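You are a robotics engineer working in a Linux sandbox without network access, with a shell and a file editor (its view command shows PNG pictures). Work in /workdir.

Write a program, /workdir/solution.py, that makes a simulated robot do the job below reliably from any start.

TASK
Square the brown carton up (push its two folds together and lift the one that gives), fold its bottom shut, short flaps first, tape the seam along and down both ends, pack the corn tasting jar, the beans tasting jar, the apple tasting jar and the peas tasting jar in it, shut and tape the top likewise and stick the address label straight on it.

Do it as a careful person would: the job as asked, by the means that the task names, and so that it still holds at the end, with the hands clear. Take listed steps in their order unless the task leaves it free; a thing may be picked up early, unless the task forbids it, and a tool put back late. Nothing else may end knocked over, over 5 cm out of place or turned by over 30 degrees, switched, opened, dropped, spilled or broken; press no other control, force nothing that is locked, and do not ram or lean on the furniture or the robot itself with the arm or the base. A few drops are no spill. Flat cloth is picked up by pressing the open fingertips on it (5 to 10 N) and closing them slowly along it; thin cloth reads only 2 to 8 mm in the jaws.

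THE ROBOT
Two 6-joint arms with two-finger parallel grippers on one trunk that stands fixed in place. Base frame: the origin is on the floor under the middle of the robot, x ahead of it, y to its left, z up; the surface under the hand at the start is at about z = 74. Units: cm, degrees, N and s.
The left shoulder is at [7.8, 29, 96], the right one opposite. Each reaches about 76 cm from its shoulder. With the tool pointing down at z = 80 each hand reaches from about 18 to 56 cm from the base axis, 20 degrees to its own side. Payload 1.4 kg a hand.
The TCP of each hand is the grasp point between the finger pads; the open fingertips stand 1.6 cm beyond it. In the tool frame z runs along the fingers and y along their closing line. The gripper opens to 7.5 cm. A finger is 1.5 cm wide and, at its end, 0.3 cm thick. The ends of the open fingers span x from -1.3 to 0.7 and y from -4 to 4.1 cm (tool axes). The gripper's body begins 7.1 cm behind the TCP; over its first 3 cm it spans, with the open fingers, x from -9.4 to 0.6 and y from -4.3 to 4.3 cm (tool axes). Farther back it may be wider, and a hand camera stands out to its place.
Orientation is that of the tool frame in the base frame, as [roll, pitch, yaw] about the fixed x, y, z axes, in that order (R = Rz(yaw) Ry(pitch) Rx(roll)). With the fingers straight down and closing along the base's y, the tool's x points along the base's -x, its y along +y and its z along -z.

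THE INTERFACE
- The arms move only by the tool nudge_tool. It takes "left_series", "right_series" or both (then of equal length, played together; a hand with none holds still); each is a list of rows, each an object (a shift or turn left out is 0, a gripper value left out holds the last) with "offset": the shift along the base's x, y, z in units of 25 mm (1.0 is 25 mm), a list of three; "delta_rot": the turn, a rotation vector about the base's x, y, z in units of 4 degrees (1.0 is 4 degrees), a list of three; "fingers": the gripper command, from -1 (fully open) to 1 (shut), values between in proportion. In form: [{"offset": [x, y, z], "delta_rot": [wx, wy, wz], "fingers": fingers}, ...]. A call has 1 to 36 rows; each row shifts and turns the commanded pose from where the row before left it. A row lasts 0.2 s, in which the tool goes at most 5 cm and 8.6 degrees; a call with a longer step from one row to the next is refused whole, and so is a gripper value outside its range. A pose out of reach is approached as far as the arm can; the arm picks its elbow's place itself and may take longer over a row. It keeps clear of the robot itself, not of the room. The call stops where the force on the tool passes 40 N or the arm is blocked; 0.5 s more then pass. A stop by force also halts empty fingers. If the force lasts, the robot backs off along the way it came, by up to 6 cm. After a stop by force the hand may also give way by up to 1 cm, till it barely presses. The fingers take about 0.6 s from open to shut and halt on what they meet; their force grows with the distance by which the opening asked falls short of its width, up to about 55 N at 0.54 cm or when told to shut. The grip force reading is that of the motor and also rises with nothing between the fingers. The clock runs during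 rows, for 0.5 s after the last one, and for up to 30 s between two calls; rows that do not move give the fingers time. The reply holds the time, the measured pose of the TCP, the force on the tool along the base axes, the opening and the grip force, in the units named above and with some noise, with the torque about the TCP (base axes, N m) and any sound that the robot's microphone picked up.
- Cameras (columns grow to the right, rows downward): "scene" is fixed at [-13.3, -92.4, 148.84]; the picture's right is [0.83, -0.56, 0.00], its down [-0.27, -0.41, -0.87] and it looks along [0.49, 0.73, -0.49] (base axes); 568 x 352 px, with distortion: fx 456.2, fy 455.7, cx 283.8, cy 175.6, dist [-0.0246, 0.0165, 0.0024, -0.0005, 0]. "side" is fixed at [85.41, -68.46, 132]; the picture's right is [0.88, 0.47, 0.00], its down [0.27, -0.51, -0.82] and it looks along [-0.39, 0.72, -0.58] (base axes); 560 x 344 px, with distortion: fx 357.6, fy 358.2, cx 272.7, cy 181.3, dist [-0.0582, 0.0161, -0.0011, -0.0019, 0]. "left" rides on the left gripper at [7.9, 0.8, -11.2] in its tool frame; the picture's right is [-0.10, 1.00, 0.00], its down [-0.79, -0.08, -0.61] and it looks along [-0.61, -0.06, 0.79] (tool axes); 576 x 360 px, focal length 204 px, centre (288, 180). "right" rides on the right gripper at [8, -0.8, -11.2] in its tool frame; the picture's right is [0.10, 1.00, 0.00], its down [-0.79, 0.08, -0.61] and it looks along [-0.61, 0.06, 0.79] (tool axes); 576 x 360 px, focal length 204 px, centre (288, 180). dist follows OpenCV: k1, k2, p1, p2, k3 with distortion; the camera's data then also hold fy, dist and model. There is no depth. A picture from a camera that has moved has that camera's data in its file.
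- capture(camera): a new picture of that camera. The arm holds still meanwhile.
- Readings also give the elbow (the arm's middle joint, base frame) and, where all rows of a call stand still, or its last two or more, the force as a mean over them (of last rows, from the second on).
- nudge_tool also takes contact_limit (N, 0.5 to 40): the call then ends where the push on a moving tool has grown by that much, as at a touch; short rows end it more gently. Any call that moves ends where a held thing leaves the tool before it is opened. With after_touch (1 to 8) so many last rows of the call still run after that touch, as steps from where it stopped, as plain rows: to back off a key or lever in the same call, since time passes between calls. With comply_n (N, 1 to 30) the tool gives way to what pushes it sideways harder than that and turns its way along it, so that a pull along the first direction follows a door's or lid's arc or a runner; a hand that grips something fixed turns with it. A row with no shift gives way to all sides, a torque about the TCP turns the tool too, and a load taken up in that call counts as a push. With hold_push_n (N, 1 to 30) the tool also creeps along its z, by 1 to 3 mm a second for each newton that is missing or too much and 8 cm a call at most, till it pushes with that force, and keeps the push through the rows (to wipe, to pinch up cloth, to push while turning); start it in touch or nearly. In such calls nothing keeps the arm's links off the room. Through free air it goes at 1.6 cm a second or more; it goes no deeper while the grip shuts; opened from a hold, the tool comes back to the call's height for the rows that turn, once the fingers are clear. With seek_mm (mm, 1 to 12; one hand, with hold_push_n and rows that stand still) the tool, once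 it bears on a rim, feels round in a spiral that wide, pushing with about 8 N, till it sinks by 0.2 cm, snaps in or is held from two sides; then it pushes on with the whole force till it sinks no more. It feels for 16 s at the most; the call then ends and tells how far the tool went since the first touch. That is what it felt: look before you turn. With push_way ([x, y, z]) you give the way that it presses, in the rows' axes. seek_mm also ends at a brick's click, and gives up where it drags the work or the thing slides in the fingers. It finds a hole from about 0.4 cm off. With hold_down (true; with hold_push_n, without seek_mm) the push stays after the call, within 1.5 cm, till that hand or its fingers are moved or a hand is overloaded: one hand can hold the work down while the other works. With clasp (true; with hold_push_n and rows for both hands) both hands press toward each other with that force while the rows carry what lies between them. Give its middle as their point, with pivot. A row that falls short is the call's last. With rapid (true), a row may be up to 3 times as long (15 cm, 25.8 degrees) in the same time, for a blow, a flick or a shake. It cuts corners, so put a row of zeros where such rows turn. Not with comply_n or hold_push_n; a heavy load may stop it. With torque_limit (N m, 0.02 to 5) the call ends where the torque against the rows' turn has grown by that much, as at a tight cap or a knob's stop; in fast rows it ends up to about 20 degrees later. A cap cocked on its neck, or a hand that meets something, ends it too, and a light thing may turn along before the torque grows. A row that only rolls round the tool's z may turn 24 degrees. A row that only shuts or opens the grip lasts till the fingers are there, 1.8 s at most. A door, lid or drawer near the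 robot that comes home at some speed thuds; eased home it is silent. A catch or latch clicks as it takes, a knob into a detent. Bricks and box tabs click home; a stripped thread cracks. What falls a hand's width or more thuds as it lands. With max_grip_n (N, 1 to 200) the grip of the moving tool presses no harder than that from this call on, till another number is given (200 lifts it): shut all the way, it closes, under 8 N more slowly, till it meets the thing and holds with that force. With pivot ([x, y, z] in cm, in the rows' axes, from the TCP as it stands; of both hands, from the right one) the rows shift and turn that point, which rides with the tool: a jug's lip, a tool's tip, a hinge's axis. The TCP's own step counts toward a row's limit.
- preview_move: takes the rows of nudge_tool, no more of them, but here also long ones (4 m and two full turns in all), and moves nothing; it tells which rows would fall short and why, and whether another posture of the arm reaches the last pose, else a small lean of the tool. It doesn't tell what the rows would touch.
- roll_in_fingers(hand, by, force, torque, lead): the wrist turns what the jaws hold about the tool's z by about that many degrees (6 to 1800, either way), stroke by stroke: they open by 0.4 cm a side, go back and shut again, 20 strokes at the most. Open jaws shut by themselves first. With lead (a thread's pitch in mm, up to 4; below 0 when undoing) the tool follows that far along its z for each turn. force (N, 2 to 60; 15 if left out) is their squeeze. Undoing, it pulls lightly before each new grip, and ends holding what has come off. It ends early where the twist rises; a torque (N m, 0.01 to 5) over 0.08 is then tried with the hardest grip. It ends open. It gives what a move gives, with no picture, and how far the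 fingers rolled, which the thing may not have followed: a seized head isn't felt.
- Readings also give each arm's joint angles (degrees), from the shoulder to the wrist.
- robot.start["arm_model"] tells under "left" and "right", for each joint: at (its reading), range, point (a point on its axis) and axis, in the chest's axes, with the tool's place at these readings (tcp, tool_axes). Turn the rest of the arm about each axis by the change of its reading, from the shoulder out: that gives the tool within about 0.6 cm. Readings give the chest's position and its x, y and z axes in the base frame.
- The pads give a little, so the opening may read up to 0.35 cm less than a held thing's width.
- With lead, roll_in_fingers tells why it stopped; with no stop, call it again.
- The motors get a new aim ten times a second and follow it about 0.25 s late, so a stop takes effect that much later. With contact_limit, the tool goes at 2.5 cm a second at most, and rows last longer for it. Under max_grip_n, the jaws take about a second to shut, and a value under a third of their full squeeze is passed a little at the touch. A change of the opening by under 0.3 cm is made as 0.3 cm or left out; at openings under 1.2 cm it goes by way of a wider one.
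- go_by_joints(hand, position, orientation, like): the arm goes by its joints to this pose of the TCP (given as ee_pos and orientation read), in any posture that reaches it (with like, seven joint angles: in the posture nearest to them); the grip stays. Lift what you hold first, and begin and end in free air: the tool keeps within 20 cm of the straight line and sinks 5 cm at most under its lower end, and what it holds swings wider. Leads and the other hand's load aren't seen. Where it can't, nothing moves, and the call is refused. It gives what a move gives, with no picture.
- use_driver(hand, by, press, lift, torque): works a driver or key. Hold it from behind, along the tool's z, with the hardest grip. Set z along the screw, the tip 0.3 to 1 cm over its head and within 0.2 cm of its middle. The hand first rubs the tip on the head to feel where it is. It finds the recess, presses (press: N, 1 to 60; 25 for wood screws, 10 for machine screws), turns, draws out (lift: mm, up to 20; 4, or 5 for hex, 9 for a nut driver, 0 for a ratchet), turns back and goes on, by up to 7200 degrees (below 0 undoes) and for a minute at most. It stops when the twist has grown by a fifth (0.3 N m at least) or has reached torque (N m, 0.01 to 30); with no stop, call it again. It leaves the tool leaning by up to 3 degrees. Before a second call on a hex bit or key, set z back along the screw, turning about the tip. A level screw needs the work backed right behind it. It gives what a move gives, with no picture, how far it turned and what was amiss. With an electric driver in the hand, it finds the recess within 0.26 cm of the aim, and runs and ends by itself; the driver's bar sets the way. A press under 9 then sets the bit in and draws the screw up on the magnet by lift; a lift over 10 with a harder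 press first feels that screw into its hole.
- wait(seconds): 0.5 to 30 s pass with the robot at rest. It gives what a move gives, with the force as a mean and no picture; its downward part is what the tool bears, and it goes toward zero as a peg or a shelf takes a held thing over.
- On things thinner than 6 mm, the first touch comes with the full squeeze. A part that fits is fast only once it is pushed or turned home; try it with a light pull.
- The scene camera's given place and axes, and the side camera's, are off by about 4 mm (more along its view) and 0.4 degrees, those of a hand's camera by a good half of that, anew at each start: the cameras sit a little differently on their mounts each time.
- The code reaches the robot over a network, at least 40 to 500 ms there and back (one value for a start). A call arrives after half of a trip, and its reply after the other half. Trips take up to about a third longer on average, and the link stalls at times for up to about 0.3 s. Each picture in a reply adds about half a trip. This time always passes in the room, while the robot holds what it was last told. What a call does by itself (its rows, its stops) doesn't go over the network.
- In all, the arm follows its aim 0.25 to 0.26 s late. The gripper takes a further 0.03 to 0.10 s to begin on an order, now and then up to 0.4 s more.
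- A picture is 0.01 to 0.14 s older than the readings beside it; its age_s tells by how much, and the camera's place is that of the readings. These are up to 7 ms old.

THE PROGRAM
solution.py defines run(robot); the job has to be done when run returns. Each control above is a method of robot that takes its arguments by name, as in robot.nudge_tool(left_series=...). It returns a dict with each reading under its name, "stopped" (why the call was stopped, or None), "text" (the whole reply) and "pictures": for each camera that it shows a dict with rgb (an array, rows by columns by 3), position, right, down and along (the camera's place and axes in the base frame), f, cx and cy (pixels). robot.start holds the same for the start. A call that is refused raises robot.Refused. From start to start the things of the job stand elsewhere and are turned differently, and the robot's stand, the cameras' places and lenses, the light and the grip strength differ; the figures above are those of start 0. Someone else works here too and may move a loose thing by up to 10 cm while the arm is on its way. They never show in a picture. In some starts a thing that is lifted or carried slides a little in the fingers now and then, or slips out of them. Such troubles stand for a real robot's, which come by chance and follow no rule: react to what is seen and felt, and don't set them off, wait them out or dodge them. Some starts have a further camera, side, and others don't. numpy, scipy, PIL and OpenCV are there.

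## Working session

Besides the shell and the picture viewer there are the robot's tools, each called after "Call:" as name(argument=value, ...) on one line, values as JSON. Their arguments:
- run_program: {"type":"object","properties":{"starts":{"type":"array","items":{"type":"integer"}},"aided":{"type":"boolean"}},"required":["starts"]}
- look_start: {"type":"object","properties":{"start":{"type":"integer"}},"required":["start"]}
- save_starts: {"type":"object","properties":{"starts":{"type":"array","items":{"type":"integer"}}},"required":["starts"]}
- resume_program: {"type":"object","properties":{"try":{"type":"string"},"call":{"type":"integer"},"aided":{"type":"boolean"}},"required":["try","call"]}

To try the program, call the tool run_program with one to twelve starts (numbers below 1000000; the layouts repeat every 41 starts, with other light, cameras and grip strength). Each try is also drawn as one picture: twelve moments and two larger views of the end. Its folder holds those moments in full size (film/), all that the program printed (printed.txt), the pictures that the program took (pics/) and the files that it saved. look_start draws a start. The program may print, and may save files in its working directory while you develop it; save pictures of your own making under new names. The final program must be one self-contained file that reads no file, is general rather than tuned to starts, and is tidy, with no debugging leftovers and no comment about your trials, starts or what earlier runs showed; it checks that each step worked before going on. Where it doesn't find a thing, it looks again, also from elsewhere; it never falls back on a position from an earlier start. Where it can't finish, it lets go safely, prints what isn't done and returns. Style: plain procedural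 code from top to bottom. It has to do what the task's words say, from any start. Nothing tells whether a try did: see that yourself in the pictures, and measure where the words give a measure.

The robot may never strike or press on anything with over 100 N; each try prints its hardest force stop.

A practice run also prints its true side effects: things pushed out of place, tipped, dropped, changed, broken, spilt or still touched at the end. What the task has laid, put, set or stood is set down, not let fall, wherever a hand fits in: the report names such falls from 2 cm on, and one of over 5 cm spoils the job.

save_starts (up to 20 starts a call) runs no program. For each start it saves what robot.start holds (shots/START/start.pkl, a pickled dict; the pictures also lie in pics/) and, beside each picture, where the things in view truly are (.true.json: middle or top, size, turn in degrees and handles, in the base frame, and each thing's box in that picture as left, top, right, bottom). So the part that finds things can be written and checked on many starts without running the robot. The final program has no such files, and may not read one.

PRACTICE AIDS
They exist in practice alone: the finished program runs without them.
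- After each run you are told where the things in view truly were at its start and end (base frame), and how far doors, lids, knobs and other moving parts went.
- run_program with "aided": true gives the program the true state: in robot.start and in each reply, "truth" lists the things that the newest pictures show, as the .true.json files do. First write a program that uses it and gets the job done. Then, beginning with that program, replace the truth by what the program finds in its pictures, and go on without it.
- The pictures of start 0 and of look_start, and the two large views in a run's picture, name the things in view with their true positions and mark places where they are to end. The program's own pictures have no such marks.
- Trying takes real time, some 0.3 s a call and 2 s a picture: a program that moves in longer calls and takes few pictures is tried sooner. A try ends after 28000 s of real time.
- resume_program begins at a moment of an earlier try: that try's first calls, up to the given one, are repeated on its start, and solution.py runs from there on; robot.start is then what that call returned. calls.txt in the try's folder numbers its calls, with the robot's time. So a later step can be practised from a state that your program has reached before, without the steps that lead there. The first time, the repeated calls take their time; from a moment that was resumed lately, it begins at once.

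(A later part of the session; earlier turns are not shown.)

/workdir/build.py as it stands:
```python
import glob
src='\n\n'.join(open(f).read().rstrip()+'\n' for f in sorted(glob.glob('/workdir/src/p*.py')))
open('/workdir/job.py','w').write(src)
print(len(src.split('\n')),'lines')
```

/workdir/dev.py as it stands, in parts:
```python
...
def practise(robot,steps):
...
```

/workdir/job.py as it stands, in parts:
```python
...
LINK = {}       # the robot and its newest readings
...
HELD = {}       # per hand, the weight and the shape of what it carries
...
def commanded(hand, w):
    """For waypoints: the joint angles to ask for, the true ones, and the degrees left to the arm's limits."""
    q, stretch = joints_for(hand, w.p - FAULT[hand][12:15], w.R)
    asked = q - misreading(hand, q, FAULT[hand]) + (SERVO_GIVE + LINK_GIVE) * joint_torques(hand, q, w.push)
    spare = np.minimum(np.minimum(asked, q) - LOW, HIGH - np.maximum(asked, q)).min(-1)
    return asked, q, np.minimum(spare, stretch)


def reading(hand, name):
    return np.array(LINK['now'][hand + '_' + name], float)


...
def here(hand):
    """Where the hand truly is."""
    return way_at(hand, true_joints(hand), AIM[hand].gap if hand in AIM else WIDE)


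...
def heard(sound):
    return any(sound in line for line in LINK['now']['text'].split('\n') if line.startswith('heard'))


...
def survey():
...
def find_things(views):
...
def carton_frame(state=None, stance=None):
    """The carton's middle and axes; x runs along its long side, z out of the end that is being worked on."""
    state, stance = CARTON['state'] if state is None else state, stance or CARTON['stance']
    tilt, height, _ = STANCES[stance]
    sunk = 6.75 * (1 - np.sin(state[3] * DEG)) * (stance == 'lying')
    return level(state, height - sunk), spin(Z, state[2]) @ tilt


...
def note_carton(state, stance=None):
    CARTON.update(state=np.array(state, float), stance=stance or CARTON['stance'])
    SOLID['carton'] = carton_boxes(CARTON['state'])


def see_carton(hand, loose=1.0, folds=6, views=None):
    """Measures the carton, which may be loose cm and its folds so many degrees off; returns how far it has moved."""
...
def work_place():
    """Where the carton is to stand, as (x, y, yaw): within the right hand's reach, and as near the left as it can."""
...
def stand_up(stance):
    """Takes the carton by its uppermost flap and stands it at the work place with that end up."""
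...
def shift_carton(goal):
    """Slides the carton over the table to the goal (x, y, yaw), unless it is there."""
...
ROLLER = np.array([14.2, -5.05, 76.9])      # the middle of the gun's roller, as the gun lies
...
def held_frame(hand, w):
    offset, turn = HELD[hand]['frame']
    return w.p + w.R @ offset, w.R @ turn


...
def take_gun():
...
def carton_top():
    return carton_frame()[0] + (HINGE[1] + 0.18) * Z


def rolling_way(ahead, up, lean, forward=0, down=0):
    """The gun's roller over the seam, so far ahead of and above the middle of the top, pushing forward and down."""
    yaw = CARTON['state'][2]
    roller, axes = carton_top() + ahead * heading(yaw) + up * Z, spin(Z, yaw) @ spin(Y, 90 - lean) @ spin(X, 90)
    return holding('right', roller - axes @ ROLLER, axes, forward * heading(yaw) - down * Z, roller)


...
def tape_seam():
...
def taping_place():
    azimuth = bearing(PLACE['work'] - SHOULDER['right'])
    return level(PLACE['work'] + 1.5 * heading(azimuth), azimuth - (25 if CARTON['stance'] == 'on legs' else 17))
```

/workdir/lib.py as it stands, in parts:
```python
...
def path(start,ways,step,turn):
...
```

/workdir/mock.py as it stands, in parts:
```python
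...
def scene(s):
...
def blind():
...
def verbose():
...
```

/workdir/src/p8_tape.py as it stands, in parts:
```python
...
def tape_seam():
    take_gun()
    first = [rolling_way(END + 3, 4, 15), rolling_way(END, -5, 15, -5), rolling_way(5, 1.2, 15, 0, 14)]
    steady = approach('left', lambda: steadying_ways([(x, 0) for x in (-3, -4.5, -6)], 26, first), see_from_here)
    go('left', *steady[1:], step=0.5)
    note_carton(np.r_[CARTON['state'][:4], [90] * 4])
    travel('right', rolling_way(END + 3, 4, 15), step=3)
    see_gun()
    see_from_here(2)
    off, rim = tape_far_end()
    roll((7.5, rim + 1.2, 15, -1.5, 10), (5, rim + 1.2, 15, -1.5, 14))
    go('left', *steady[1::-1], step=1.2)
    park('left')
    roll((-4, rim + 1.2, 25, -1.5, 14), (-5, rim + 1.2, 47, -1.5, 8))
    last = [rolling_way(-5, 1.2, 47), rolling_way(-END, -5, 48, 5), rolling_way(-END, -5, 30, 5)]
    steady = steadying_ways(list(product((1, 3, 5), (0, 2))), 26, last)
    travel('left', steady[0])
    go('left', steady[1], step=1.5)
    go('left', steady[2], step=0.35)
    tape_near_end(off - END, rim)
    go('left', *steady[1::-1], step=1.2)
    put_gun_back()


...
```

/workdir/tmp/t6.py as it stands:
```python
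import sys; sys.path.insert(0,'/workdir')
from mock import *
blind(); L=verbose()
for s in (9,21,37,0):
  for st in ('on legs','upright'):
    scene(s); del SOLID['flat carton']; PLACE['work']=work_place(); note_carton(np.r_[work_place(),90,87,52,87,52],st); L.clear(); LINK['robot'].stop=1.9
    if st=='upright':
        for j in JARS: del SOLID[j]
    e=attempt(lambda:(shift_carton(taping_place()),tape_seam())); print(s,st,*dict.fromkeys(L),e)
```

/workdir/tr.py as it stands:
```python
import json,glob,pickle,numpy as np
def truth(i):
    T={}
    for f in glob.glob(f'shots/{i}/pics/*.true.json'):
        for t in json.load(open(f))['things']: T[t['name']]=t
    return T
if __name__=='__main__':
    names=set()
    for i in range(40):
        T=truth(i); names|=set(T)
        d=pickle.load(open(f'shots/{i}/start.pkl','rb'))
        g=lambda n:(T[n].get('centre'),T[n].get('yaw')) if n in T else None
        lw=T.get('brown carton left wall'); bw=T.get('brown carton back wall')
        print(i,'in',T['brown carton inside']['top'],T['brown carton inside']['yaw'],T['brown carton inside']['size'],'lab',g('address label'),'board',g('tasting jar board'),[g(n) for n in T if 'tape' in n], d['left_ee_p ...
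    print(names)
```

```bash
cd /workdir && cat src/p5_square.py src/p6_fold.py
```

```text
# ---------------------------------------------------------------- squaring the carton and standing it up

def outline(place, half_x, half_y):
    """Points round a rectangle on the table."""
    corners = np.array([(1, 1, 0), (-1, 1, 0), (-1, -1, 0), (1, -1, 0), (1, 1, 0)]) * [half_x, half_y, 0]
    return level(place, TABLE + 0.5) + pieces(corners, 10)[:, 0] @ spin(Z, place[2]).T


def others():
    return solids('table', 'flat carton', 'carton')


PUSHER = {'left': (0.2, -0.3, 1.6), 'right': (0.2, -2, 1.6)}      # the fingertips that push on the folds


def squaring_way(hand, place, angle, force, tilt, lean, height=0.3):
    """The hand at its fold of the flat carton, pushing so hard, while the short walls stand at this angle.

    Once the walls are nearly upright, the right hand's other finger presses on the top, and that holds the carton.
    """
    ex, s = heading(place[2]), SIDE[hand]
    diagonal = (19 + 13.5 * np.cos(angle * DEG)) * ex + 13.5 * np.sin(angle * DEG) * Z
    crease = level(place, TABLE + 0.35) - np.interp(angle, [58, 88], [16.25, 12.25]) * ex
    lean = np.interp(angle, [65, 94], [lean, {'left': 35, 'right': 10}[hand]])
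    if hand == 'left':
        gap, crease = 0, crease + (height + np.interp(angle, [40, 50, 60], [-0.35, 0.4, 1.2])) * Z
        push, at = force * dot(unit(diagonal), ex) * ex - np.interp(angle, [40, 50], [4, 0]) * Z, crease
    else:
        gap, crease = 4, crease + diagonal + np.interp(angle, [30, 70, 94], [height - 0.82, 0, -0.3]) * Z
        on_top = np.interp(angle, [84, 94], [0, 1])
        press = np.interp(angle, [98, 108, 120, 135], [15, 10, 6, 5]) * Z + np.interp(angle, [96, 110], [5, 2]) * ex
        push, at = (on_top - 1) * force * unit(diagonal) - on_top * press, crease - 4 * on_top * ex
    R = spin(ex, tilt) @ tool(place[2] + 90 + 90 * s, lean, -90 * s)
    return way(crease + 0.02 * level(push, 0) - R @ PUSHER[hand], R, gap, push, at)


def squaring_plan(place):
    """How each hand is to be held for squaring the carton at this place, and the room that this leaves."""
    grips, least = {}, 9
    for hand, angles, leans in (('left', [9, 65, 95], (33, 27)), ('right', [9, 50, 70, 95, 136], (25,))):
        def plan(*grip):
            at = squaring_way(hand, place, 2, 0, *grip)
            return ([shifted(at, (0.6 + up / 5) * SIDE[hand] * heading(place[2]) + up * Z) for up in (8, 5, 0)]
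                    + [squaring_way(hand, place, angle, 22 if angle < 20 else 6, *grip) for angle in angles])

        grips[hand], spare = choose(hand, plan, product((-24, -12, 0, 12, 24), leans), others(),
                                    lambda tilt, lean: abs(tilt) / 40 - lean / 40)
        least = min(least, spare)
    return grips, min(least, standing_plan(np.r_[place - 4.5 * heading(place[2]), 90], 'lying')[1])


def standing_ways(state, stance, tilt, facing, half_turn, pitch, nearer):
    """The right hand's way to the uppermost flap, on till the carton hangs from it, down at the work place, and off."""
    if stance == 'lying':
        turn, hinge, deep, after = 0, 6.93 * heading(state[3]) + HINGE[1] * Z, 16, 'on legs'
    else:
        turn, hinge, deep, after = -90, 9.68 * Y + HINGE[0] * Z, 8.9, 'upright'
    origin, axes = carton_frame(state, stance)
    axes, place = axes @ spin(Z, turn), PLACE['work']

    def grip(origin, axes, bend=0, gap=0):
        return way(origin + axes @ (hinge + 3 * Z), axes @ spin(X, -bend) @ spin(Y, tilt) * [facing, -facing, -1], gap)

    at = grip(origin, axes, pitch, WIDE)
    ways = [shifted(at, -7.5 * at.R[:, 2]), shifted(at, 0.6 * Z), shifted(at, 2.8 * Z - 1.5 * axes[:, 2], 1.2 + pitch / 35)]
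    for raised in np.linspace(pitch, 78, 4):
        height = TABLE + 1.2 + (deep - hinge[2]) * np.sin(raised * DEG) + hinge[1] * np.cos(raised * DEG)
        ways.append(grip(level(origin + (place - origin) * nearer * raised / 78, height), axes @ spin(X, -raised)))
    down = grip(level(place, STANCES[after][1]), spin(Z, place[2] + turn + half_turn))
    return ways + [shifted(down, 2.5 * Z), down, shifted(down, 6 * Z - 3 * heading(place[2]), 4)]


def standing_plan(state, stance):
    options = product((-24, -12, 0, 12, 24), (1, -1), (0, 180), (20, 35), (0.4, 1))
    grip, spare = choose('right', lambda *grip: standing_ways(state, stance, *grip), options, others(),
                         lambda tilt, facing, half_turn, pitch, nearer: (abs(tilt) + pitch) / 60)
    return standing_ways(state, stance, *grip), spare


def squaring_place(gain):
    """The nearest place with room to square the carton; it is worth moving only for this gain in room."""
    now = PLACE['flat carton']
    places = np.array([now] + list(product(range(30, 48, 2), range(-32, -3, 2), range(-125, -44, 10))))
    best = -99, now
    for place in places[np.argsort(norm((places - now) * [1, 1, 0.25]))]:
        swept = distance(np.array([outline(p, 17.2, 11.4) for p in np.linspace(now, place, 9)]), others()).min(1)
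        spare = min(swept.min() + max(0, 1 - swept[0]), on_table(outline(place, 16.5, 4.5)).min() + 2)
        if spare > best[0]:
            spare = min(spare + 0.3, squaring_plan(place)[1]) + gain * (place == now).all()
            best = max(best, (spare, place), key=lambda result: result[0])
        if best[0] > 1.2:
            break
    return best[1]


def sliding_ways(goal):
    """For each hand, its way to draw the flat carton to the goal with the fingertips pressed on it."""
    now, ways = PLACE['flat carton'], {}
    for hand, spots in (('left', (-14, -9)), ('right', (4, 9, 13))):
        def plan(along, across, twist, lean, roll):
            tips = [level(place, TABLE + 0.9) + spin(Z, place[2]) @ [along, across, 0] for place in np.linspace(now, goal, 5)]
            R = tool(bearing(tips[2] - SHOULDER[hand]) + twist, lean, roll)
            drawn = [way(tip - 1.6 * R[:, 2], R, 0, -7 * Z + 2.3 * unit(tip - last)) for last, tip in zip(tips[:1] + tips, tips)]
            return [shifted(drawn[0], up * Z) for up in (6, 0.7)] + drawn + [shifted(drawn[-1], up * Z) for up in (0.7, 6)]

        options = product(spots, (-8, -3, 2), (-25, 0, 25), (0, 20, 40, 55), (-50, 0, 50))
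        grip, _ = choose(hand, plan, options, others(), other=ways.get('left'),
                         cost=lambda along, across, twist, lean, roll: (abs(across) - abs(along)) / 30 + (lean + abs(roll)) / 200)
        ways[hand] = plan(*grip)
    return ways


def slide_flat(goal):
    ways = sliding_ways(goal)
    for hand in HANDS:
        park(hand)
    for hand in HANDS:
        travel(hand, ways[hand][0])
    if look_again('flat carton', 'right') < 1.5:
        travel('right', ways['right'][0])
        for part, step in ((slice(1, 2), 2), (slice(2, -1), 0.8), (slice(-1, None), 2)):
            move({hand: ways[hand][part] for hand in HANDS}, step=step)
        note('flat carton', goal)
        look_again('flat carton', 'right')


def raise_walls(place, grips, height):
    """Pushes the folds together and lifts the right one; False, with the hands off again, if it does not give.

    It only gives to a push along the line between its creases, so both fingertips first feel for the table.
    """
    def both(angles, forces):
        move({hand: [squaring_way(hand, place, *push, *grips[hand], wanted[hand]) for push in zip(angles, forces)]
              for hand in HANDS}, step=0.7, turn=2.5)
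        return norm(fingertip('right') - fingertip('left'))

    def fingertip(hand):
        return here(hand).p + here(hand).R @ PUSHER[hand]

    def hands_at(heights, push=0):
        move({hand: [way(w.p + heights[hand] * Z, w.R, w.gap, -push * Z)] for hand, w in beside.items()}, step=0.3)
        return {hand: np.clip(fingertip(hand)[2] - TABLE, -0.9, 1.6) for hand in HANDS}

    ex = heading(place[2])
    beside = {hand: shifted(squaring_way(hand, place, 2, 0, *grips[hand], 0), off * ex)
              for hand, off in (('left', -0.6), ('right', 0.8))}
    move({hand: [shifted(w, 1.3 * Z)] for hand, w in beside.items()}, step=1.5)
    table = hands_at(hands_at({'left': 0, 'right': 0}, 5), 2.5)
    wanted = {'left': table['left'] - 0.3, 'right': table['right'] + height}
    wanted['right'] += 0.7 * (wanted['right'] - hands_at(wanted)['right'])
    hands_at(wanted)
    go('right', shifted(AIM['right'], -1.6 * ex), step=0.4)
    place = place + dot(fingertip('left') - level(place, 0) + 16.25 * ex, ex) * ex
    span = both([2, 2], [8, 9])
    if (abs(span - 32.5) > 1.6 or abs(both([9, 9], [22, 22]) - span) > 1.6
            or abs(both([16, 28, 40], [22, 14, 8]) - span + 1.9) > 1.3):
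        both([2], [1])
        move({hand: [shifted(AIM[hand], 1.5 * Z), shifted(w, 6 * Z)] for hand, w in beside.items()}, step=1.5)
        return False
    both(range(43, 96, 4), [6] * 14)
    note_carton(np.r_[place - 2.8 * ex, 91, np.zeros(4)], 'lying')
    PLACE['flat carton'] = place
    del SOLID['flat carton']
    return True


def overbend(place, grip):
    """Bends the corners well past square and holds them there, since they spring back."""
    ex = heading(place[2])
    go('left', shifted(AIM['left'], -0.7 * ex + Z), shifted(AIM['left'], -2.2 * ex + 8 * Z), step=2)
    park('left')
    bent = [squaring_way('right', place, angle, 0, *grip) for angle in range(97, 137, 3)]
    go('right', *bent, step=0.8, turn=2.5)
    pause(15)
    eased = [way(w.p, w.R, w.gap, -7 * Z) for w in bent[::-1]]
    go('right', *eased, shifted(bent[0], 2 * ex + 0.5 * Z), shifted(bent[0], 4 * ex + 5 * Z), step=0.8, turn=2.5)
    note_carton(np.r_[place - 4.5 * ex, 90, np.zeros(4)])


def square_up():
    PLACE['work'] = work_place()
    heights = [0.6, 0.45, 0.75, 0.6, 0.3, 0.9]
    for gain in [0.5] + [1.2] * 11:
        goal = squaring_place(gain)
        if (goal != PLACE['flat carton']).any():
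            slide_flat(goal)
            continue
        grips, _ = squaring_plan(goal)
        ready = {hand: shifted(squaring_way(hand, goal, 2, 0, *grips[hand]), 1.6 * SIDE[hand] * heading(goal[2]) + 5 * Z)
                 for hand in ('right', 'left')}
        for hand in ready:
            travel(hand, ready[hand])
        if look_again('flat carton', 'right') < 0.7:
            travel('right', ready['right'])
            if raise_walls(PLACE['flat carton'], grips, heights.pop(0)):
                overbend(PLACE['flat carton'], grips['right'])
                see_carton('right', loose=2.5, folds=3)
                need(CARTON['state'][3] > 70, 'the carton does not stay square')
                return
            need(heights, 'the carton does not open')
    need(False, 'there is no room to square the carton')


def work_place():
    """Where the carton is to stand, as (x, y, yaw): within the right hand's reach, and as near the left as it can."""
    for azimuth in range(30, 0, -1):
        place = level(SHOULDER['right'] + 41 * heading(azimuth), -30)
        if distance(outline(place, 9.9, 7.1), others()).min() > 3.5:
            break
    return place + max(0, 1 - on_table(outline(place, 9.9, 7.1)).min()) * X


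def stand_up(stance):
    """Takes the carton by its uppermost flap and stands it at the work place with that end up."""
    for _ in range(3):
        ways = approach('right', lambda: standing_plan(CARTON['state'], CARTON['stance'])[0],
                        lambda: see_carton('right', 0.7, 3, [look('right')] + fixed_views()))
        go('right', ways[1], step=1.5)
        set_jaws('right', ways[2].gap)
        go('right', ways[2], step=1)
        if set_jaws('right', 0, 6, max_grip_n=25) > 0.12:
            break
        go('right', ways[1], ways[0])
    else:
        need(False, 'the carton\'s flap is not gripped')
    go('right', *ways[3:-3], step=1.2, turn=5)
    above, down, clear = ways[-3:]
    note_carton(np.r_[PLACE['work'], CARTON['state'][3:]], stance)
    hold('right', down, 0.7, carton_frame()[0], carton_model(CARTON['state'])[0][::5, 0], 0.3)
    travel('right', above, without=['carton'], step=2, turn=5)
    go('right', shifted(down, 0.6 * Z), step=0.6)
    del HELD['right']
    set_jaws('right', 4, max_grip_n=200)
    go('right', clear, step=1.5)
    see_carton('right', loose=2, folds=8)
# ---------------------------------------------------------------- folding the flaps

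FINGERTIP = np.array([0.2, 0, 1.6])
FAR, LEFT, NEAR, RIGHT = range(4)


def folded(flap, angle):
    state = CARTON['state'].copy()
    state[4 + flap] = angle
    return state


def flap_spot(flap, angle, out_from_hinge, aside=0):
    """A spot on the outside of the flap at this angle, the flap's normal, and the force that folds it there."""
    corner, along, reach = carton_model(folded(flap, angle))[1][3 * flap + 1]
    out = unit(np.cross(along, reach))
    spot = corner + along / 2 + aside * unit(along) + out_from_hinge * unit(reach) + 0.2 * out
    return spot, out, -np.interp(angle, [0, 12, 90], [0, 1.5, 1.6]) * norm(along) / max(out_from_hinge, 1) * out


def pushing_ways(hand, flap, last, levers, other):
    """The hand's way down to the flap, on with it to the last angle, and off.

    Spread fingers keep the carton from turning or racking; a hand that cannot reach so pushes with shut ones.
    """
    def plan(swing, lean, skew, roll=None):
        last_pose, ways = tool(inward, lean) if roll is None else tool(ahead + skew, lean, roll - skew), []
        for (spot, out, force), R in zip(spots, spin(heading(inward + 90), np.linspace(swing, 0, 9)) @ last_pose):
            R, gap = (spin(out, skew) @ R, 4.5) if roll is None else (R, 0)
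            ways.append(way(spot - R @ FINGERTIP, R, gap, force, spot))
        before = shifted(ways[0], -1.8 * heading(inward))
        return [shifted(before, 1.5 * Z), before] + ways + [shifted(ways[-1], 2 * Z - last / 22 * heading(inward))]

    def cost(swing, lean, skew, roll=None):
        return (abs(lean - 56) + abs(skew) + swing / 3 if roll is None else lean + 30) / 60

    angles = np.linspace(CARTON['state'][4 + flap], last, 9)
    spots = [flap_spot(flap, angle, np.interp(angle, [50, 84], levers)) for angle in angles]
    inward, ahead = CARTON['state'][2] + 180 + 90 * flap, bearing(spots[0][0] - SHOULDER[hand])
    carton = [carton_boxes(folded(flap, angle)) for angle in np.r_[angles[0], angles[0], np.maximum(angles, last / 4), last]]
    options = list(product((0, 15, 30), range(42, 71, 4), range(-45, 46, 9)))
    if flap == LEFT:
        options += product([0], range(12, 53, 8), range(-30, 91, 20), range(-90, 91, 20))
    return plan(*choose(hand, plan, options, others(), cost, near=carton, other=other[:1] * 10 + other[-1:] * 2)[0])


def straddling_way(angle, lever, aside=0):
    """The open right hand, its fingers in line with the carton and the far one on the outside of the far flap."""
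    (spot, _, force), left = flap_spot(FAR, angle, lever, aside), CARTON['state'][2] + 90
    for R in spin(heading(left), np.arange(0, -44, -3)) @ tool(left, 16):
        w = way(spot - R @ (FINGERTIP - 3.85 * Y), R, WIDE, force, spot)
        if commanded('right', shifted(w, 1.5 * Z + 1.5 * heading(left - 90)))[2] > 3:
            break
    return w


def see_from_here(folds=6):
    return see_carton(None, 0.7, folds, [look(camera) for camera in HANDS] + fixed_views())


def push_backed(hand, ways, at):
    """The hand goes through the waypoints while the other one meets their level push at that point."""
    still = AIM[OTHER[hand]]
    backing = [still._replace(push=still.push + way(*still[:2], 0, -0.85 * level(w.push, 0), at).push) for w in ways]
    move({hand: ways, OTHER[hand]: backing}, step=0.6, turn=3)


def fold_short_flaps():
    """Each hand backs the carton while the other folds a flap; in the end the right one holds both down."""
    ahead = heading(CARTON['state'][2])
    far = [straddling_way(angle, 5.7) for angle in np.linspace(CARTON['state'][4 + FAR], 97, 9)]
    backing = pushing_ways('left', NEAR, 0, (0.8, 0.8), far)
    travel('left', backing[0])
    go('left', *backing[1:3], step=1)
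    travel('right', shifted(far[0], 1.3 * ahead + 2 * Z))
    go('right', shifted(far[0], 1.3 * ahead), step=1)
    push_backed('right', far, backing[2].p)
    go('right', *[shifted(w, 0.5 * Z) for w in far[:3:-1]], shifted(far[1], 2.5 * ahead), step=1)
    note_carton(folded(FAR, 50))
    go('left', backing[0], step=1)
    see_from_here([10, 3, 3, 3])
    backing = straddling_way(0, -0.3)
    near = pushing_ways('left', NEAR, 84, (5.8, 3), [backing, straddling_way(94, 5.7, -3.3)])
    go('right', shifted(backing, 1.3 * ahead), backing, step=1)
    travel('left', near[0])
    push_backed('left', near[1:-1], backing.p)
    far = [straddling_way(angle, 5.7, -3.3) for angle in (30, 50, 65, 80, 94)]
    go('right', shifted(backing, ahead), shifted(straddling_way(10, 6), ahead), shifted(far[0], Z), step=1.5)
    go('right', *[shifted(w) for w in far[1:-1]], way(*far[-1][:2], WIDE, -6.5 * Z), step=0.6, turn=3)
    go('left', shifted(near[-2], Z), near[-1], step=0.8)
    note_carton(np.r_[CARTON['state'][:4], 92, CARTON['state'][5], 92, CARTON['state'][7]])


def pinching_ways():
    """The left hand's way to the near corner of the left flap, round with it till it traps the short flaps, and off."""
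    def plan(lean, aside):
        ways = []
        for angle in np.linspace(CARTON['state'][4 + LEFT], 48, 5):
            (spot, out, _), R = flap_spot(LEFT, angle, 4.6, aside), spin(heading(yaw), angle) @ tool(yaw, lean)
            ways.append(way(spot - 0.2 * out, R, 0, -1.5 * Z))
        before, after = (shifted(w, -6 * w.R[:, 2], 3) for w in (ways[0], ways[-1]))
        return [before, shifted(ways[0], gap=3)] + ways + [after]

    yaw = CARTON['state'][2]
    return plan(*choose('left', plan, product(range(45, 96, 5), (6, 7.8)), others(), other=[AIM['right']])[0])


def push_shut(hand, flap):
    ways = approach(hand, lambda: pushing_ways(hand, flap, 90, (5.8, 4.3), [AIM[OTHER[hand]]]), see_from_here)
    push_backed(hand, ways[1:-1] + [way(*ways[-2][:2], ways[-2].gap, -14 * Z)], flap_spot(LEFT, 0, 0)[0])
    note_carton(folded(flap, 90))
    return ways


def fold_long_flaps():
    pinch = approach('left', pinching_ways, see_from_here)
    go('left', pinch[1], step=1.2)
    need(set_jaws('left', 0, 6, max_grip_n=40) > 0.12, 'a long flap is not gripped')
    go('left', *pinch[2:-1], step=0.6, turn=4)
    note_carton(folded(LEFT, 47))
    go('right', shifted(AIM['right'], -9 * AIM['right'].R[:, 2]), step=1.5)
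    ways = {'right': push_shut('right', RIGHT)}
    set_jaws('left', 3, max_grip_n=200)
    go('left', pinch[-1], step=1.2)
    note_carton(folded(LEFT, 26))
    ways['left'] = push_shut('left', LEFT)
    pause(10)
    move({hand: [shifted(ways[hand][k], Z) for k in (-2, -5, 1)] for hand in HANDS}, step=1)
    note_carton(np.r_[CARTON['state'][:4], 85, 55, 85, 55])
    park('left')
    see_carton('right', 0.7, [3, 10, 3, 10])
```

```bash
cd /workdir && cat tape.py | head -120; cat flip.py | head -80; cat pack.py | head -120; python3 tmp/t6.py
```

```text
from lib import *
from k2 import gunpose
def tape(O,yaw,top,leave,hold,dy=0.0,depth=3.6,lam0=19):
    "O middle, yaw: azimuth of the far end"
    f=dirn(yaw); side=np.cross(Z,f); phi=yaw+180; C=np.array([O[0],O[1],top])+dy*side
    p0,R0=gunpose(np.zeros(3),phi,0,60); arm=R0.T@(-p0); mass=R0.T@(Z*10+f*5-p0)
    def roller():
        p,R=pose('right'); d=p+R@arm-C; return np.array([d@f,d@side,d[2]])
    off=np.zeros(3)
    def G(s,z,lam,H=0,V=0):
        r=C+(s+off[0])*f+off[1]*side+(z+off[2])*Z; p,R=gunpose(r,phi,lam,60)
        return pressing('right',*pressing('right',p,R,4.3*Z,at=p+R@mass),H*f+V*Z,at=r)
    tq=lambda: np.array(S['r']['right_wrist_torque'])@side
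    def log(t): print(t,roller().round(1),'tq %.2f'%tq(),'Fz %d'%force('right')[2],'L %d'%force('left')[2],'rip'*heard('rip'),'snap'*heard('snap'))
    go('right',G(14,-depth,lam0),step=1,turn=3); go('right',G(13,-depth,lam0),step=0.3)
    off+=np.array([13,0,-depth])-roller(); print('off',off)
    go('right',G(13,-depth,lam0),step=0.3); t0=tq(); log('free')
    H=0
    go('right',G(11.1,-depth,lam0),step=0.3); log('at')
    for k in range(8):
        got=(t0-tq())/0.205
        if got>4.5 or H<-8: break
        H-=np.clip(5.2-got,1,2.5); go('right',G(11.1,-depth,lam0,H),step=0.3,turn=1); log('H%.1f'%H)
    go('right',G(11.1,-1,lam0,H,1.5),step=0.3); log('up'); wall=roller()[0]; z=-1
    for k in range(10):
        z+=0.4; go('right',G(11.1,z,lam0,H,1.5),step=0.4)
        if wall-roller()[0]>0.3: break
    log('z%.1f'%z); r=roller(); d=np.clip(wall-r[0],0,1.2); level=r[2]-np.sqrt(1.44-(1.2-d)**2); print('level',level,'wall',wall)
    off[2]+=level+0.35
    for k in range(3):
        go('right',G(wall-1,1.4,lam0,-3,-1),G(wall-2.2,1.3,lam0+1,-2,-5),G(wall-3.5,1.2,lam0+3,-1.5,-8),step=0.3,turn=1.5); log('over')
        if roller()[0]<wall-2: break
        off[2]+=0.35
    else: raise RuntimeError('not over')
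    leave(); s=wall-15.5
    go('right',G(s,1.2,47,-1.5,-8),step=0.4,turn=2); log('top')
    hold(); s-=1.5
    go('right',G(s,1.2,48,-1.5,-7),step=0.4,turn=2); log('top'); z0=roller()[2]
    for k in range(12):
        s-=0.5; go('right',G(s,1.2,48,-1.5,-7),step=0.5)
        if z0-roller()[2]>0.4: break
    log('s%.1f'%s); e=wall-22.2
    for k in range(3):
        r=roller(); off[0]+=0.7*(e-1.0-r[0]) if k else 0; off[2]+=0.7*(-2.4-r[2]) if k else 0
        go('right',G(e-1.0,-2.4,48),step=0.4,turn=1.5); log('low')
        if abs(roller()[2]+2.4)<0.4: break
    t0=tq(); H=0
    go('right',G(e,-2.4,48),step=0.3); log('at')
    for k in range(8):
        got=(tq()-t0)/0.16
        if got>4.5 or H>8: break
        H+=np.clip(5.2-got,1,2.5); go('right',G(e,-2.4,48,H,-1),step=0.3,turn=1); log('H%.1f'%H)
    go('right',G(e,-3.6,48,H,-1.5),step=0.3,turn=1.5); log('down')
    go('right',G(e,-5.0,48,H,-1.5),step=0.3,turn=1.5); log('down')
    for lam in range(45,26,-3):
        go('right',G(e,-5.0,lam,H-1,-1.5),step=0.4,turn=1.5); log('lam%d'%lam)
        if heard('snap'): break
    go('right',G(e,-5.0,lam),G(e-2.5,-5,lam),G(e-2.5,4,lam),step=0.8,turn=2); log('off')
from lib import *
def paddle(h,O,yaw,th,gap=0,toe=11,ahead=2.5):
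    f=dirn(yaw); s=np.cross(Z,f)*(1 if h=='left' else -1)
    d=f*np.sin(th*D)-Z*np.cos(th*D); z=d*np.cos(toe*D)-s*np.sin(toe*D); out=s*np.cos(toe*D)+d*np.sin(toe*D); y=out*(1 if h=='left' else -1)
    return O+s*(7.1+gap)+ahead*d-1.6*z+4.1*out,np.c_[np.cross(y,z),y,z],s
def quarter(O,yaw,O1,yaw1,F=8,th=80):
    def P(h,O,yaw,th,gap=0,F=0):
        p,R,s=paddle(h,O,yaw,th,gap); return pressing(h,p,R,-F*s,at=O+7.1*s)
    def mv(*ways,**kw): both([P('left',*w) for w in ways],[P('right',*w) for w in ways],**kw)
    jgo(left=[P('left',O+Z*6,yaw,th-15,4)],right=[P('right',O+Z*6,yaw,th-15,4)],f={'left':-1,'right':-1})
    mv((O,yaw,th,2),(O,yaw,th,0),step=1); print(brief('left'),brief('right'))
    mv((O,yaw,th,0,F),step=0.3,turn=1); print(brief('left'),brief('right'))
    hi=np.array([*O[:2],90.5]); h1=np.array([*O1[:2],88])
    mv((hi,yaw,th,0,F),step=1.2); carton('up')
    for a in range(0,90,30):
        mv(*[(hi+(h1-hi)*((a+t)/90)**2,yaw+(yaw1-yaw)*(a+t)/90,th-a-t,0,F) for t in range(5,31,5)],step=3,turn=7); print(brief('left'),brief('right')); O2=carton('t%d'%a)[0]
        if O2[2]<80: raise RuntimeError('lost')
    mv((O1+Z*3,yaw1,th-90,0,F),(O1,yaw1,th-90,0,F),step=1); carton('down'); print(brief('left'),brief('right'))
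    mv((O1,yaw1,th-90,0,0),step=0.4,turn=1.5); mv((O1,yaw1,th-90,3),(O1+Z*5,yaw1,th-65,4),step=1.5)
def carry(O,yaw,O1,yaw1,F=8,th=25):
    def P(h,O,yaw,gap=0,F=0):
        p,R,s=paddle(h,O,yaw,th,gap,ahead=1.5); return pressing(h,p,R,-F*s,at=O+7.1*s)
    def mv(*ways,**kw): both([P('left',*w) for w in ways],[P('right',*w) for w in ways],**kw)
    jgo(left=[P('left',O+Z*9,yaw,4)],right=[P('right',O+Z*9,yaw,4)],f={'left':-1,'right':-1})
    mv((O,yaw,2),(O,yaw,0),step=1.5); mv((O,yaw,0,F),step=0.4,turn=1.5)
    mv((O+Z*1.5,yaw,0,F),(O1+Z*1.5,yaw1,0,F),(O1,yaw1,0,F),step=1,turn=4)
    mv((O1,yaw1,0,0),step=0.4,turn=1.5); mv((O1,yaw1,3),(O1+Z*9,yaw1,4),step=1.5)
from lib import *
def jar(n,cam='scene'):
    cap(cam); t=S['truth'].get(n) or SEEN[n]; return np.array(t['centre']),t['tilt']
def relay(n,spot):
    c,_=jar(n); p=np.array([c[0],c[1],79.6]); a=az(p-[6,30,0]); R=tool(a,0,pick('left',lambda r:[(p,tool(a,0,r)),(p+Z*8.5,tool(a,0,r))],[(r,) for r in range(-90,91,15)],w=7.5)[0])
    q=np.array([*spot,78.8]); R2=tool(az(q-[6,30,0]),0)
    jgo(left=[(p+Z*8,R)],f={'left':-1}); go('left',(p,R),step=1.5); grip('left',1,5); print('L grip',S['r']['left_grip_width'],end=' ')
    go('left',(p+Z*8.5,R),step=2); print(force('left'),end=' '); jgo(left=[(q+Z*9,R2)]); go('left',(q+Z*2,R2),step=2); go('left',(q,R2),step=0.5); print(brief('left'))
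    grip('left',-1,4); go('left',(q+Z*9,R2),step=2.5); jgo(left=[([29,43,96],tool(30,15))])
def place(n,O,yaw,sx,sy):
    c,_=jar(n); c=c if c[1]<20 else np.array([31,9,77.1]); p=np.array([c[0],c[1],c[2]+2.1]); R=tool(az(p-[6,-30,0]),0)
    jgo(right=[([30,-5,97],tool(45,10)),(p+Z*7,R@ry(0))],f={'right':-1}); go('right',(p,R),step=1.5); grip('right',1,5); print('R grip',S['r']['right_grip_width'],jar(n),end=' ')
    A=rz(yaw); roll=yaw+(90 if sy<0 else -80); Rs=tool(0,0,roll)
    mid=np.array([O[0],O[1],96.3])+A@[-3,sy*0.8,0]; slot=np.array([O[0],O[1],80.0])+A@[sx,sy,0]
    go('right',(p+Z*7,R),step=2); jgo(right=[([28,-2,96.5],tool(50,5)),(mid,tool(30,4,roll-30))])
    go('right',(mid-Z*7,Rs),(slot+Z*8,Rs),step=1.5); print(jar(n)); go('right',(slot+Z*2,Rs),step=1.2); go('right',(slot,Rs),step=0.5); print(brief('right'),end=' ')
    grip('right',-0.65,4); go('right',(slot+Z*8,Rs),(mid-Z*7,Rs),(mid-Z*3,Rs),step=2)
    c,t=jar(n); O2=carton('')[0]; print(n[:4],A.T@(c-O2),t)
    jgo(right=[([30,-20,97],tool(25,12))])
    return O2
9 on legs cl5:4.3 l(-3,0,-20,45)2.8 a place is out of the right hand's reach['tape_seam:1607', 'travel:409']
9 upright cl2:0.8 l(-3,0,-20,40)1.8 a place is out of the right hand's reach['tape_seam:1607', 'travel:409']
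21 on legs cl5:3.8 l(-3,0,-30,55)2.8 a place is out of the right hand's reach['tape_seam:1607', 'travel:409']
21 upright cl5:0.8 l(-3,0,-30,55)2.8 a place is out of the right hand's reach['tape_seam:1607', 'travel:409']
37 on legs cl5:3.5 l(-3,0,-30,50)2.7 a place is out of the right hand's reach['tape_seam:1607', 'travel:409']
37 upright cl5:2.8 l(-3,0,-20,50)3.0 a place is out of the right hand's reach['tape_seam:1607', 'travel:409']
0 on legs cl5:3.2 l(-3,0,-10,45)3.0 a place is out of the right hand's reach['tape_seam:1607', 'travel:409']
0 upright cl5:2.8 l(-3,0,-20,45)2.8 a place is out of the right hand's reach['tape_seam:1607', 'travel:409']
```

```bash
cd /workdir && cat > tmp/t7.py <<'E'
import sys; sys.path.insert(0,'/workdir')
from mock import *
blind(); L=verbose()
for s in (9,37):
  for st in ('on legs','upright'):
    scene(s); del SOLID['flat carton']; PLACE['work']=work_place(); note_carton(np.r_[work_place(),90,87,52,87,52],st); L.clear(); LINK['robot'].stop=1.9
    note_carton(np.r_[taping_place(),90,90,90,90,90]); take_gun()
    print(s,st,CARTON['state'][:3])
    for up in (-5,-2,1,3,5):
        print(up,[ [int(commanded('right',rolling_way(END+a,up,l))[2]) for l in (15,19,23,27,32)] for a in (0,2,3)])
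    w=rolling_way(END,-5,15); print(w.p,w.R[:,2],commanded('right',w)[1])
E
python3 tmp/t7.py; sed -n 1,30p k2.py
```

```text
9 on legs [42.81 -8.75  5.  ]
-5 [[22, 22, 22, 22, 22], [22, 23, 23, 23, 23], [15, 23, 23, 23, 23]]
-2 [[22, 22, 22, 22, 22], [11, 23, 23, 23, 23], [4, 21, 23, 23, 23]]
1 [[13, 22, 22, 22, 22], [0, 16, 23, 23, 23], [-7, 9, 23, 23, 23]]
3 [[4, 19, 22, 22, 22], [-8, 7, 23, 23, 23], [-15, 1, 18, 23, 23]]
5 [[-5, 11, 22, 22, 22], [-17, -1, 15, 23, 23], [-24, -7, 9, 23, 23]]
[ 51.62  -7.18 105.44] [ 0.05  0.87 -0.48] [ 7.67 39.09 64.05 57.52 30.79 95.04]
9 upright [42.81 -8.75 13.  ]
-5 [[24, 24, 24, 24, 23], [14, 24, 24, 24, 23], [6, 24, 24, 24, 23]]
-2 [[18, 24, 24, 24, 23], [6, 24, 24, 24, 23], [0, 16, 24, 24, 23]]
1 [[11, 21, 24, 24, 23], [-3, 15, 24, 24, 23], [-9, 7, 24, 24, 23]]
3 [[4, 16, 24, 24, 23], [-8, 8, 22, 24, 23], [-15, 1, 18, 24, 23]]
5 [[-8, 11, 21, 24, 23], [-15, 1, 17, 24, 23], [-22, -5, 11, 24, 23]]
[51.31 -5.97 98.79] [-0.07  0.87 -0.48] [ 9.   50.44 58.67 62.79 29.2  82.07]
37 on legs [ 47.41 -20.44 -12.  ]
-5 [[22, 22, 22, 22, 22], [22, 23, 23, 23, 23], [15, 23, 23, 23, 23]]
-2 [[22, 22, 22, 22, 22], [11, 23, 23, 23, 23], [4, 21, 23, 23, 23]]
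1 [[13, 22, 22, 22, 22], [0, 16, 23, 23, 23], [-7, 9, 23, 23, 23]]
3 [[4, 19, 22, 22, 22], [-8, 7, 23, 23, 23], [-15, 1, 18, 23, 23]]
5 [[-5, 11, 22, 22, 22], [-17, -1, 15, 23, 23], [-24, -7, 9, 23, 23]]
[ 56.3  -21.51 105.44] [ 0.31  0.82 -0.48] [-9.33 39.09 64.05 57.52 30.79 95.04]
37 upright [ 47.41 -20.44  -4.  ]
-5 [[24, 24, 24, 24, 23], [14, 24, 24, 24, 23], [6, 24, 24, 24, 23]]
-2 [[18, 24, 24, 24, 23], [6, 24, 24, 24, 23], [0, 16, 24, 24, 23]]
1 [[11, 21, 24, 24, 23], [-3, 15, 24, 24, 23], [-9, 7, 24, 24, 23]]
3 [[4, 16, 24, 24, 23], [-8, 8, 22, 24, 23], [-15, 1, 18, 24, 23]]
5 [[-8, 11, 21, 24, 23], [-15, 1, 17, 24, 23], [-22, -5, 11, 24, 23]]
[ 56.36 -20.26  98.79] [ 0.19  0.85 -0.48] [-8.   50.44 58.67 62.79 29.2  82.07]
from kin import *
Z=np.array([0,0,1.])
def gunpose(roller,phi,lam,beta,u=-6,w=-0.8):
    t=np.array([np.cos(phi*D),np.sin(phi*D),0])
    g1=-(Z*np.cos(lam*D)+t*np.sin(lam*D)); g2=-(t*np.cos(lam*D)-Z*np.sin(lam*D)); g3=np.cross(g1,g2)
    z=-g3*np.sin(beta*D)+g1*np.cos(beta*D); y=g2
    return roller-(14.2-u)*g1+3.2*g2+w*g3,np.c_[np.cross(y,z),y,z]
def rng(a):
    return '%3d..%3d'%(a[0],a[-1]) if a else '   --   '
if __name__=='__main__':
  for top in (83.7,90.5):
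    for beta in (60,75,90):
        print('top',top,'beta',beta)
        for phi in range(120,241,15):
            t=np.array([np.cos(phi*D),np.sin(phi*D),0]); s=''
            for c in [(36,-8),(44,-12),(50,-18)]:
                c3=np.array([*c,top])
                f=lambda u,dz,lam: ik('right',*gunpose(c3+t*u+Z*dz,phi,lam,beta))[1]>2
                a=[l for l in range(-30,91,5) if f(-10.9,-4,l) and f(-10,1.2,l)]
                b=[l for l in range(-30,91,5) if f(10.9,-4,l) and f(10,1.2,l)]
                s+=' | %s %s'%(rng(a),rng(b))
            print('  phi',phi,s)
```

```bash
cd /workdir && sed -i 's/rolling_way(END + 3, 4, 15)/rolling_way(END + 3, 4, 23)/g' src/p8_tape.py && python3 build.py && python3 tmp/t6.py; tail -5 runs/098_start9/calls.txt; grep == runs/098_start9/printed.txt
```

```text
1628 lines
9 on legs cl5:4.3 l(-3,0,-10,45)3.1 l(5,2,-40,35)0.3 !tape_seam:1618 l sp23 own8.5 ap0.2 !tape_seam:1619 l sp37 own8.5 ap-0.0 !tape_near_end:1589 r sp14 own7.6 ap0.3 
9 upright cl2:0.8 l(-3,0,-10,45)3.2 !tape_far_end:1577 r sp2 own7.8 ap5.4 !tape_far_end:1577 r sp0 own7.8 ap5.2 !tape_far_end:1582 r sp1 own7.8 ap5.5 l(5,2,-40,25)1.2 
21 on legs cl5:3.8 l(-3,0,-30,55)2.8 l(5,2,-50,65)-0.9 !tape_seam:1618 l sp3 own6.9 ap-0.1 !tape_seam:1619 l sp12 own7.0 ap-0.3 !tape_near_end:1589 r sp14 own7.6 ap-0.1 !tape_seam:1621 l sp-0 own6.7 ap5.2 
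21 upright cl5:0.8 l(-3,0,-30,55)2.8 !tape_far_end:1577 r sp2 own7.8 ap9.9 !tape_far_end:1577 r sp0 own7.8 ap9.9 !tape_far_end:1582 r sp1 own7.8 ap7.8 l(5,2,-50,60)-0.9 !tape_seam:1618 l sp12 own6.7 ap-0.2 !tape_seam:1619 l sp17 own6.7 ap-0.2 !tape_near_end:1589 r sp18 own6.6 ap0.1 
37 on legs cl5:3.5 l(-3,0,-30,50)2.7 l(5,2,-50,60)-0.9 !tape_seam:1618 l sp12 own7.5 ap-0.2 !tape_seam:1619 l sp22 own7.5 ap-0.2 !tape_near_end:1589 r sp14 own7.6 ap0.1 
37 upright cl5:2.8 l(-3,0,-20,50)3.0 !tape_far_end:1577 r sp2 own7.8 ap7.6 !tape_far_end:1577 r sp0 own7.8 ap7.5 !tape_far_end:1582 r sp1 own7.8 ap7.7 l(5,2,-50,50)-0.7 !tape_seam:1618 l sp4 own6.8 ap-0.5 !tape_seam:1619 l sp12 own6.8 ap-0.6 !tape_near_end:1589 r sp18 own6.6 ap-0.3 !tape_seam:1621 l sp1 own6.7 ap5.3 
0 on legs cl5:3.2 l(-3,0,-10,45)3.0 !tape_far_end:1577 r sp1 own7.9 ap6.5 !tape_far_end:1577 r sp-0 own7.8 ap6.2 !tape_far_end:1577 r sp-2 own7.5 ap5.7 a place is out of the right hand's reach['tape_seam:1610', 'tape_far_end:1577', 'roll:1553', 'go:349', 'move:343', 'send:71', 'send:308']
0 upright cl5:2.8 l(-3,0,-10,45)2.9 !tape_far_end:1573 r sp-7 own6.1 ap1.8 a place is out of the right hand's reach['tape_seam:1610', 'tape_far_end:1573', 'roll:1553', 'go:349', 'move:343', 'send:71', 'send:308']
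182 281.2 s nudge_tool
183 281.3 s capture
184 281.6 s capture
185 281.8 s capture
186 283.2 s wait
== short n109 t198
== folded n186 t283
```

```bash
cd /workdir && cat > solution.py <<'E'
import sys; sys.path.insert(0,'/workdir')
from dev import *
def run(robot):
    r0=job.roll
    def roll(*a,**k):
        r=r0(*a,**k); o,ax=held_frame('right',here('right')); side=((o+ax@ROLLER-carton_top())@carton_frame()[1])[1]
        print(LINK['robot'].n,np.round(a[-1],1),'->',r.round(1),'%.1f'%side,reading('right','force').round(),'rip'*heard('rip'),'snap'*heard('snap')); return r
    job.roll=roll
    s0=job.see_in_hand
    def sih(h,*a):
        f=HELD[h]['frame']; r=s0(h,*a); g=HELD[h]['frame']; print('inhand %.2f'%r,g[0]-f[0],Rotation.from_matrix(g[1]@f[1].T).as_rotvec(degrees=True)); return r
    job.see_in_hand=sih
    practise(robot,[('found',lambda:find_things(survey())),('squared',square_up),('stood',lambda:stand_up('on legs')),('short',fold_short_flaps),('folded',fold_long_flaps),
      ('shifted',lambda:shift_carton(taping_place())),('taped',lambda:(tape_seam(),see_carton('right',1,5)))])
E
```

```text
(no output)
```

Call:
resume_program(try="098_start9", call=186, aided=true)

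```text
start 9: the program ran to its end; ended at 409 s after 70 calls; force stops 0; side effects: none; picture: runs/099_start9/film.png
truly, at the start (base frame, cm): corn tasting jar middle [33.4, 30.4, 77.9], turned -100.0 degrees; brown carton inside top [35.9, -7.3, 81.1], turned -117.0 degrees; beans tasting jar middle [31.9, 21.5, 77.9], turned -100.0 degrees; apple tasting jar middle [41.9, 28.9, 77.9], turned -100.0 degrees; peas tasting jar middle [40.4, 20.1, 77.9], turned -100.0 degrees; address label middle [51.4, 14.8, 81.5], turned -93.0 degrees; brown carton left bottom flap middle [33.9, -3.1, 74.8], turned to 0.0 degrees (shut 90.0, open 0.0); brown carton front bottom flap middle [32.3, -5.4, 74.2], turned to 0.0 degrees (shut 90.0, open 0.0); brown carton left wall middle [40.7, -6.6, 74.8], turned to 2.0 degrees (shut 90.0, open 0.0); brown carton back bottom flap middle [26.1, -17.4, 75.0], turned to 0.0 degrees (shut 90.0, open 0.0); brown carton right bottom flap middle [25.2, -20.1, 74.4], turned to -0.0 degrees (shut 90.0, open 0.0); brown carton back wall middle [33.3, -21.1, 75.0], turned to 178.0 degrees (shut 90.0, open 0.0); tasting jar board middle [36.9, 25.2, 74.4], turned -100.0 degrees; brown carton left top flap middle [47.4, -10.1, 74.8], turned to 0.0 degrees (shut 90.0, open 0.0); brown carton front top flap middle [46.5, -12.7, 74.2], turned to 0.0 degrees (shut 90.0, open 0.0); brown carton right wall middle [32.0, -23.6, 74.4], turned to 2.0 degrees (shut 90.0, open 0.0)
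truly, at the end (base frame, cm): brown carton middle [42.1, -2.3, 85.4], turned -176.0 degrees; corn tasting jar middle [33.4, 30.4, 77.9], turned -100.0 degrees; brown carton inside top [42.6, -9.2, 89.4], turned -176.0 degrees; beans tasting jar middle [31.9, 21.5, 77.9], turned -100.0 degrees; apple tasting jar middle [41.9, 28.9, 77.9], turned -100.0 degrees; peas tasting jar middle [40.4, 20.1, 77.9], turned -100.0 degrees; address label middle [51.4, 14.8, 81.5], turned -93.0 degrees; brown carton right bottom flap middle [36.4, -9.6, 89.6], turned to 90.0 degrees (shut 90.0, open 0.0); brown carton left bottom flap middle [48.8, -8.7, 89.6], turned to 90.0 degrees (shut 90.0, open 0.0); brown carton front bottom flap middle [42.3, -5.7, 89.9], turned to 90.3 degrees (shut 90.0, open 0.0); brown carton right wall middle [32.9, -9.9, 85.4], turned to 89.9 degrees (shut 90.0, open 0.0); brown carton back bottom flap middle [42.9, -12.7, 89.9], turned to 90.4 degrees (shut 90.0, open 0.0); brown carton back wall middle [43.1, -16.1, 85.4], turned to 90.1 degrees (shut 90.0, open 0.0); brown carton left wall middle [52.3, -8.5, 85.4], turned to 89.9 degrees (shut 90.0, open 0.0); brown carton right top flap middle [32.9, -9.9, 77.8], turned to 0.1 degrees (shut 90.0, open 0.0); brown carton back top flap middle [43.1, -16.0, 77.4], turned to 1.8 degrees (shut 90.0, open 0.0)
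truly, parts that move: brown carton left bottom flap turns from 90 (shut) to 0 (open) degrees: 0 at the start, 0 to 96 on the way, 90 at the end; brown carton front bottom flap turns from 90 (shut) to 0 (open) degrees: 0 at the start, -0.3 to 90.4 on the way, 90.3 at the end; brown carton left wall turns from 90 (shut) to 0 (open) degrees: 2 at the start, 2 to 90.4 on the way, 89.9 at the end; brown carton back bottom flap turns from 90 (shut) to 0 (open) degrees: 0 at the start, -4.9 to 90.4 on the way, 90.4 at the end; brown carton right bottom flap turns from 90 (shut) to 0 (open) degrees: -0 at the start, -0 to 97.6 on the way, 90 at the end; brown carton back wall turns from 90 (shut) to 0 (open) degrees: 178 at the start, 89.6 to 178 on the way, 90.1 at the end; brown carton left top flap turns from 90 (shut) to 0 (open) degrees: 0 at the start, 0 to 0 on the way, -0 at the end; brown carton front top flap turns from 90 (shut) to 0 (open) degrees: 0 at the start, 0 to 2.1 on the way, 1 at the end
see 0.42 n192 t287 est 37.5 -7.5 y-19 s89 84 52 86 50 | true d-0.1 -0.1 0.1 r0 0 0 s89 87 52 87 52
see 0.46 n200 t297 est 42.6 -8.9 y4 s90 85 51 86 50 | true d-0.1 -0.1 0.1 r0 0 0 s89 87 51 87 51
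== shifted n201 t299
inhand 0.49 [ 0.43  0.15 -0.42] [0.02 0.45 0.28]
see 0.51 n214 t313 est 42.6 -8.7 y4 s88 86 53 88 51 | true d-0.0 -0.3 0.1 r0 0 0 s89 87 51 87 51
inhand 0.46 [ 0.3  -0.02 -0.17] [ 0.    0.23 -0.02]
see 0.40 n222 t325 est 42.5 -9.2 y4 s87 90 91 91 89 | true d0.0 0.2 0.1 r0 0 0 s89 90 90 90 90
223 [14. -5. 15.] -> [13.8 -5.4] -0.4 [ 4. -0. -3.]  
224 [11. -5. 15. -5.] -> [11.3 -5.4] -0.5 [ 2.  1. -5.]  
225 [11.  -1.  15.  -5.  -1.5] -> [11.3 -1.4] -0.5 [ 3.  0. -4.] rip 
226 [11.  -0.6 15.  -5.  -1.5] -> [11.4 -1. ] -0.6 [ 2.  1. -5.]  
227 [11.  -0.2 15.  -5.  -1.5] -> [11.3 -0.7] -0.6 [ 3.  0. -5.]  
228 [11.   0.1 15.  -5.  -1.5] -> [10.8  0.1] 0.1 [ 1. -0. -2.] rip 
229 [ 9.   0.6 15.  -2.   4. ] -> [10.4  0.5] -0.3 [ 6.  1. -1.]  
230 [ 9.  1. 15. -2.  4.] -> [8. 1.] 0.5 [ 4. -1.  3.] rip 
231 [ 5.   0.3 15.  -1.5 14. ] -> [7.1 1.1] 1.2 [ 2.  0. 11.]  
235 [-5.   0.3 47.  -1.5  8. ] -> [-4.8  1. ] 0.5 [2. 1. 4.] rip 
239 [-10.8  -1.9  48.    4.    1.5] -> [-11.2  -3. ] -1.0 [-2. -1. -3.] rip 
240 [-10.8  -5.9  48.    5.    1.5] -> [-11.1  -6.8] -0.9 [-2.  0. -3.]  
241 [-10.8  -5.9  45.    4.    1.5] -> [-11.1  -6.7] -0.9 [-2.  1. -3.]  
242 [-10.8  -5.9  42.    4.    1.5] -> [-11.   -6.6] -0.8 [-4.  2. -5.]  
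243 [-10.8  -5.9  39.    4.    1.5] -> [-11.2  -6.5] -0.6 [-2.  0. -6.]  snap
244 [-13.3   5.   30. ] -> [-13.7   4.4] -0.4 [-0.  0. -5.]  
inhand 0.52 [-0.83  0.17  0.44] [-0.07 -0.69  0.21]
== taped n256 t409
```

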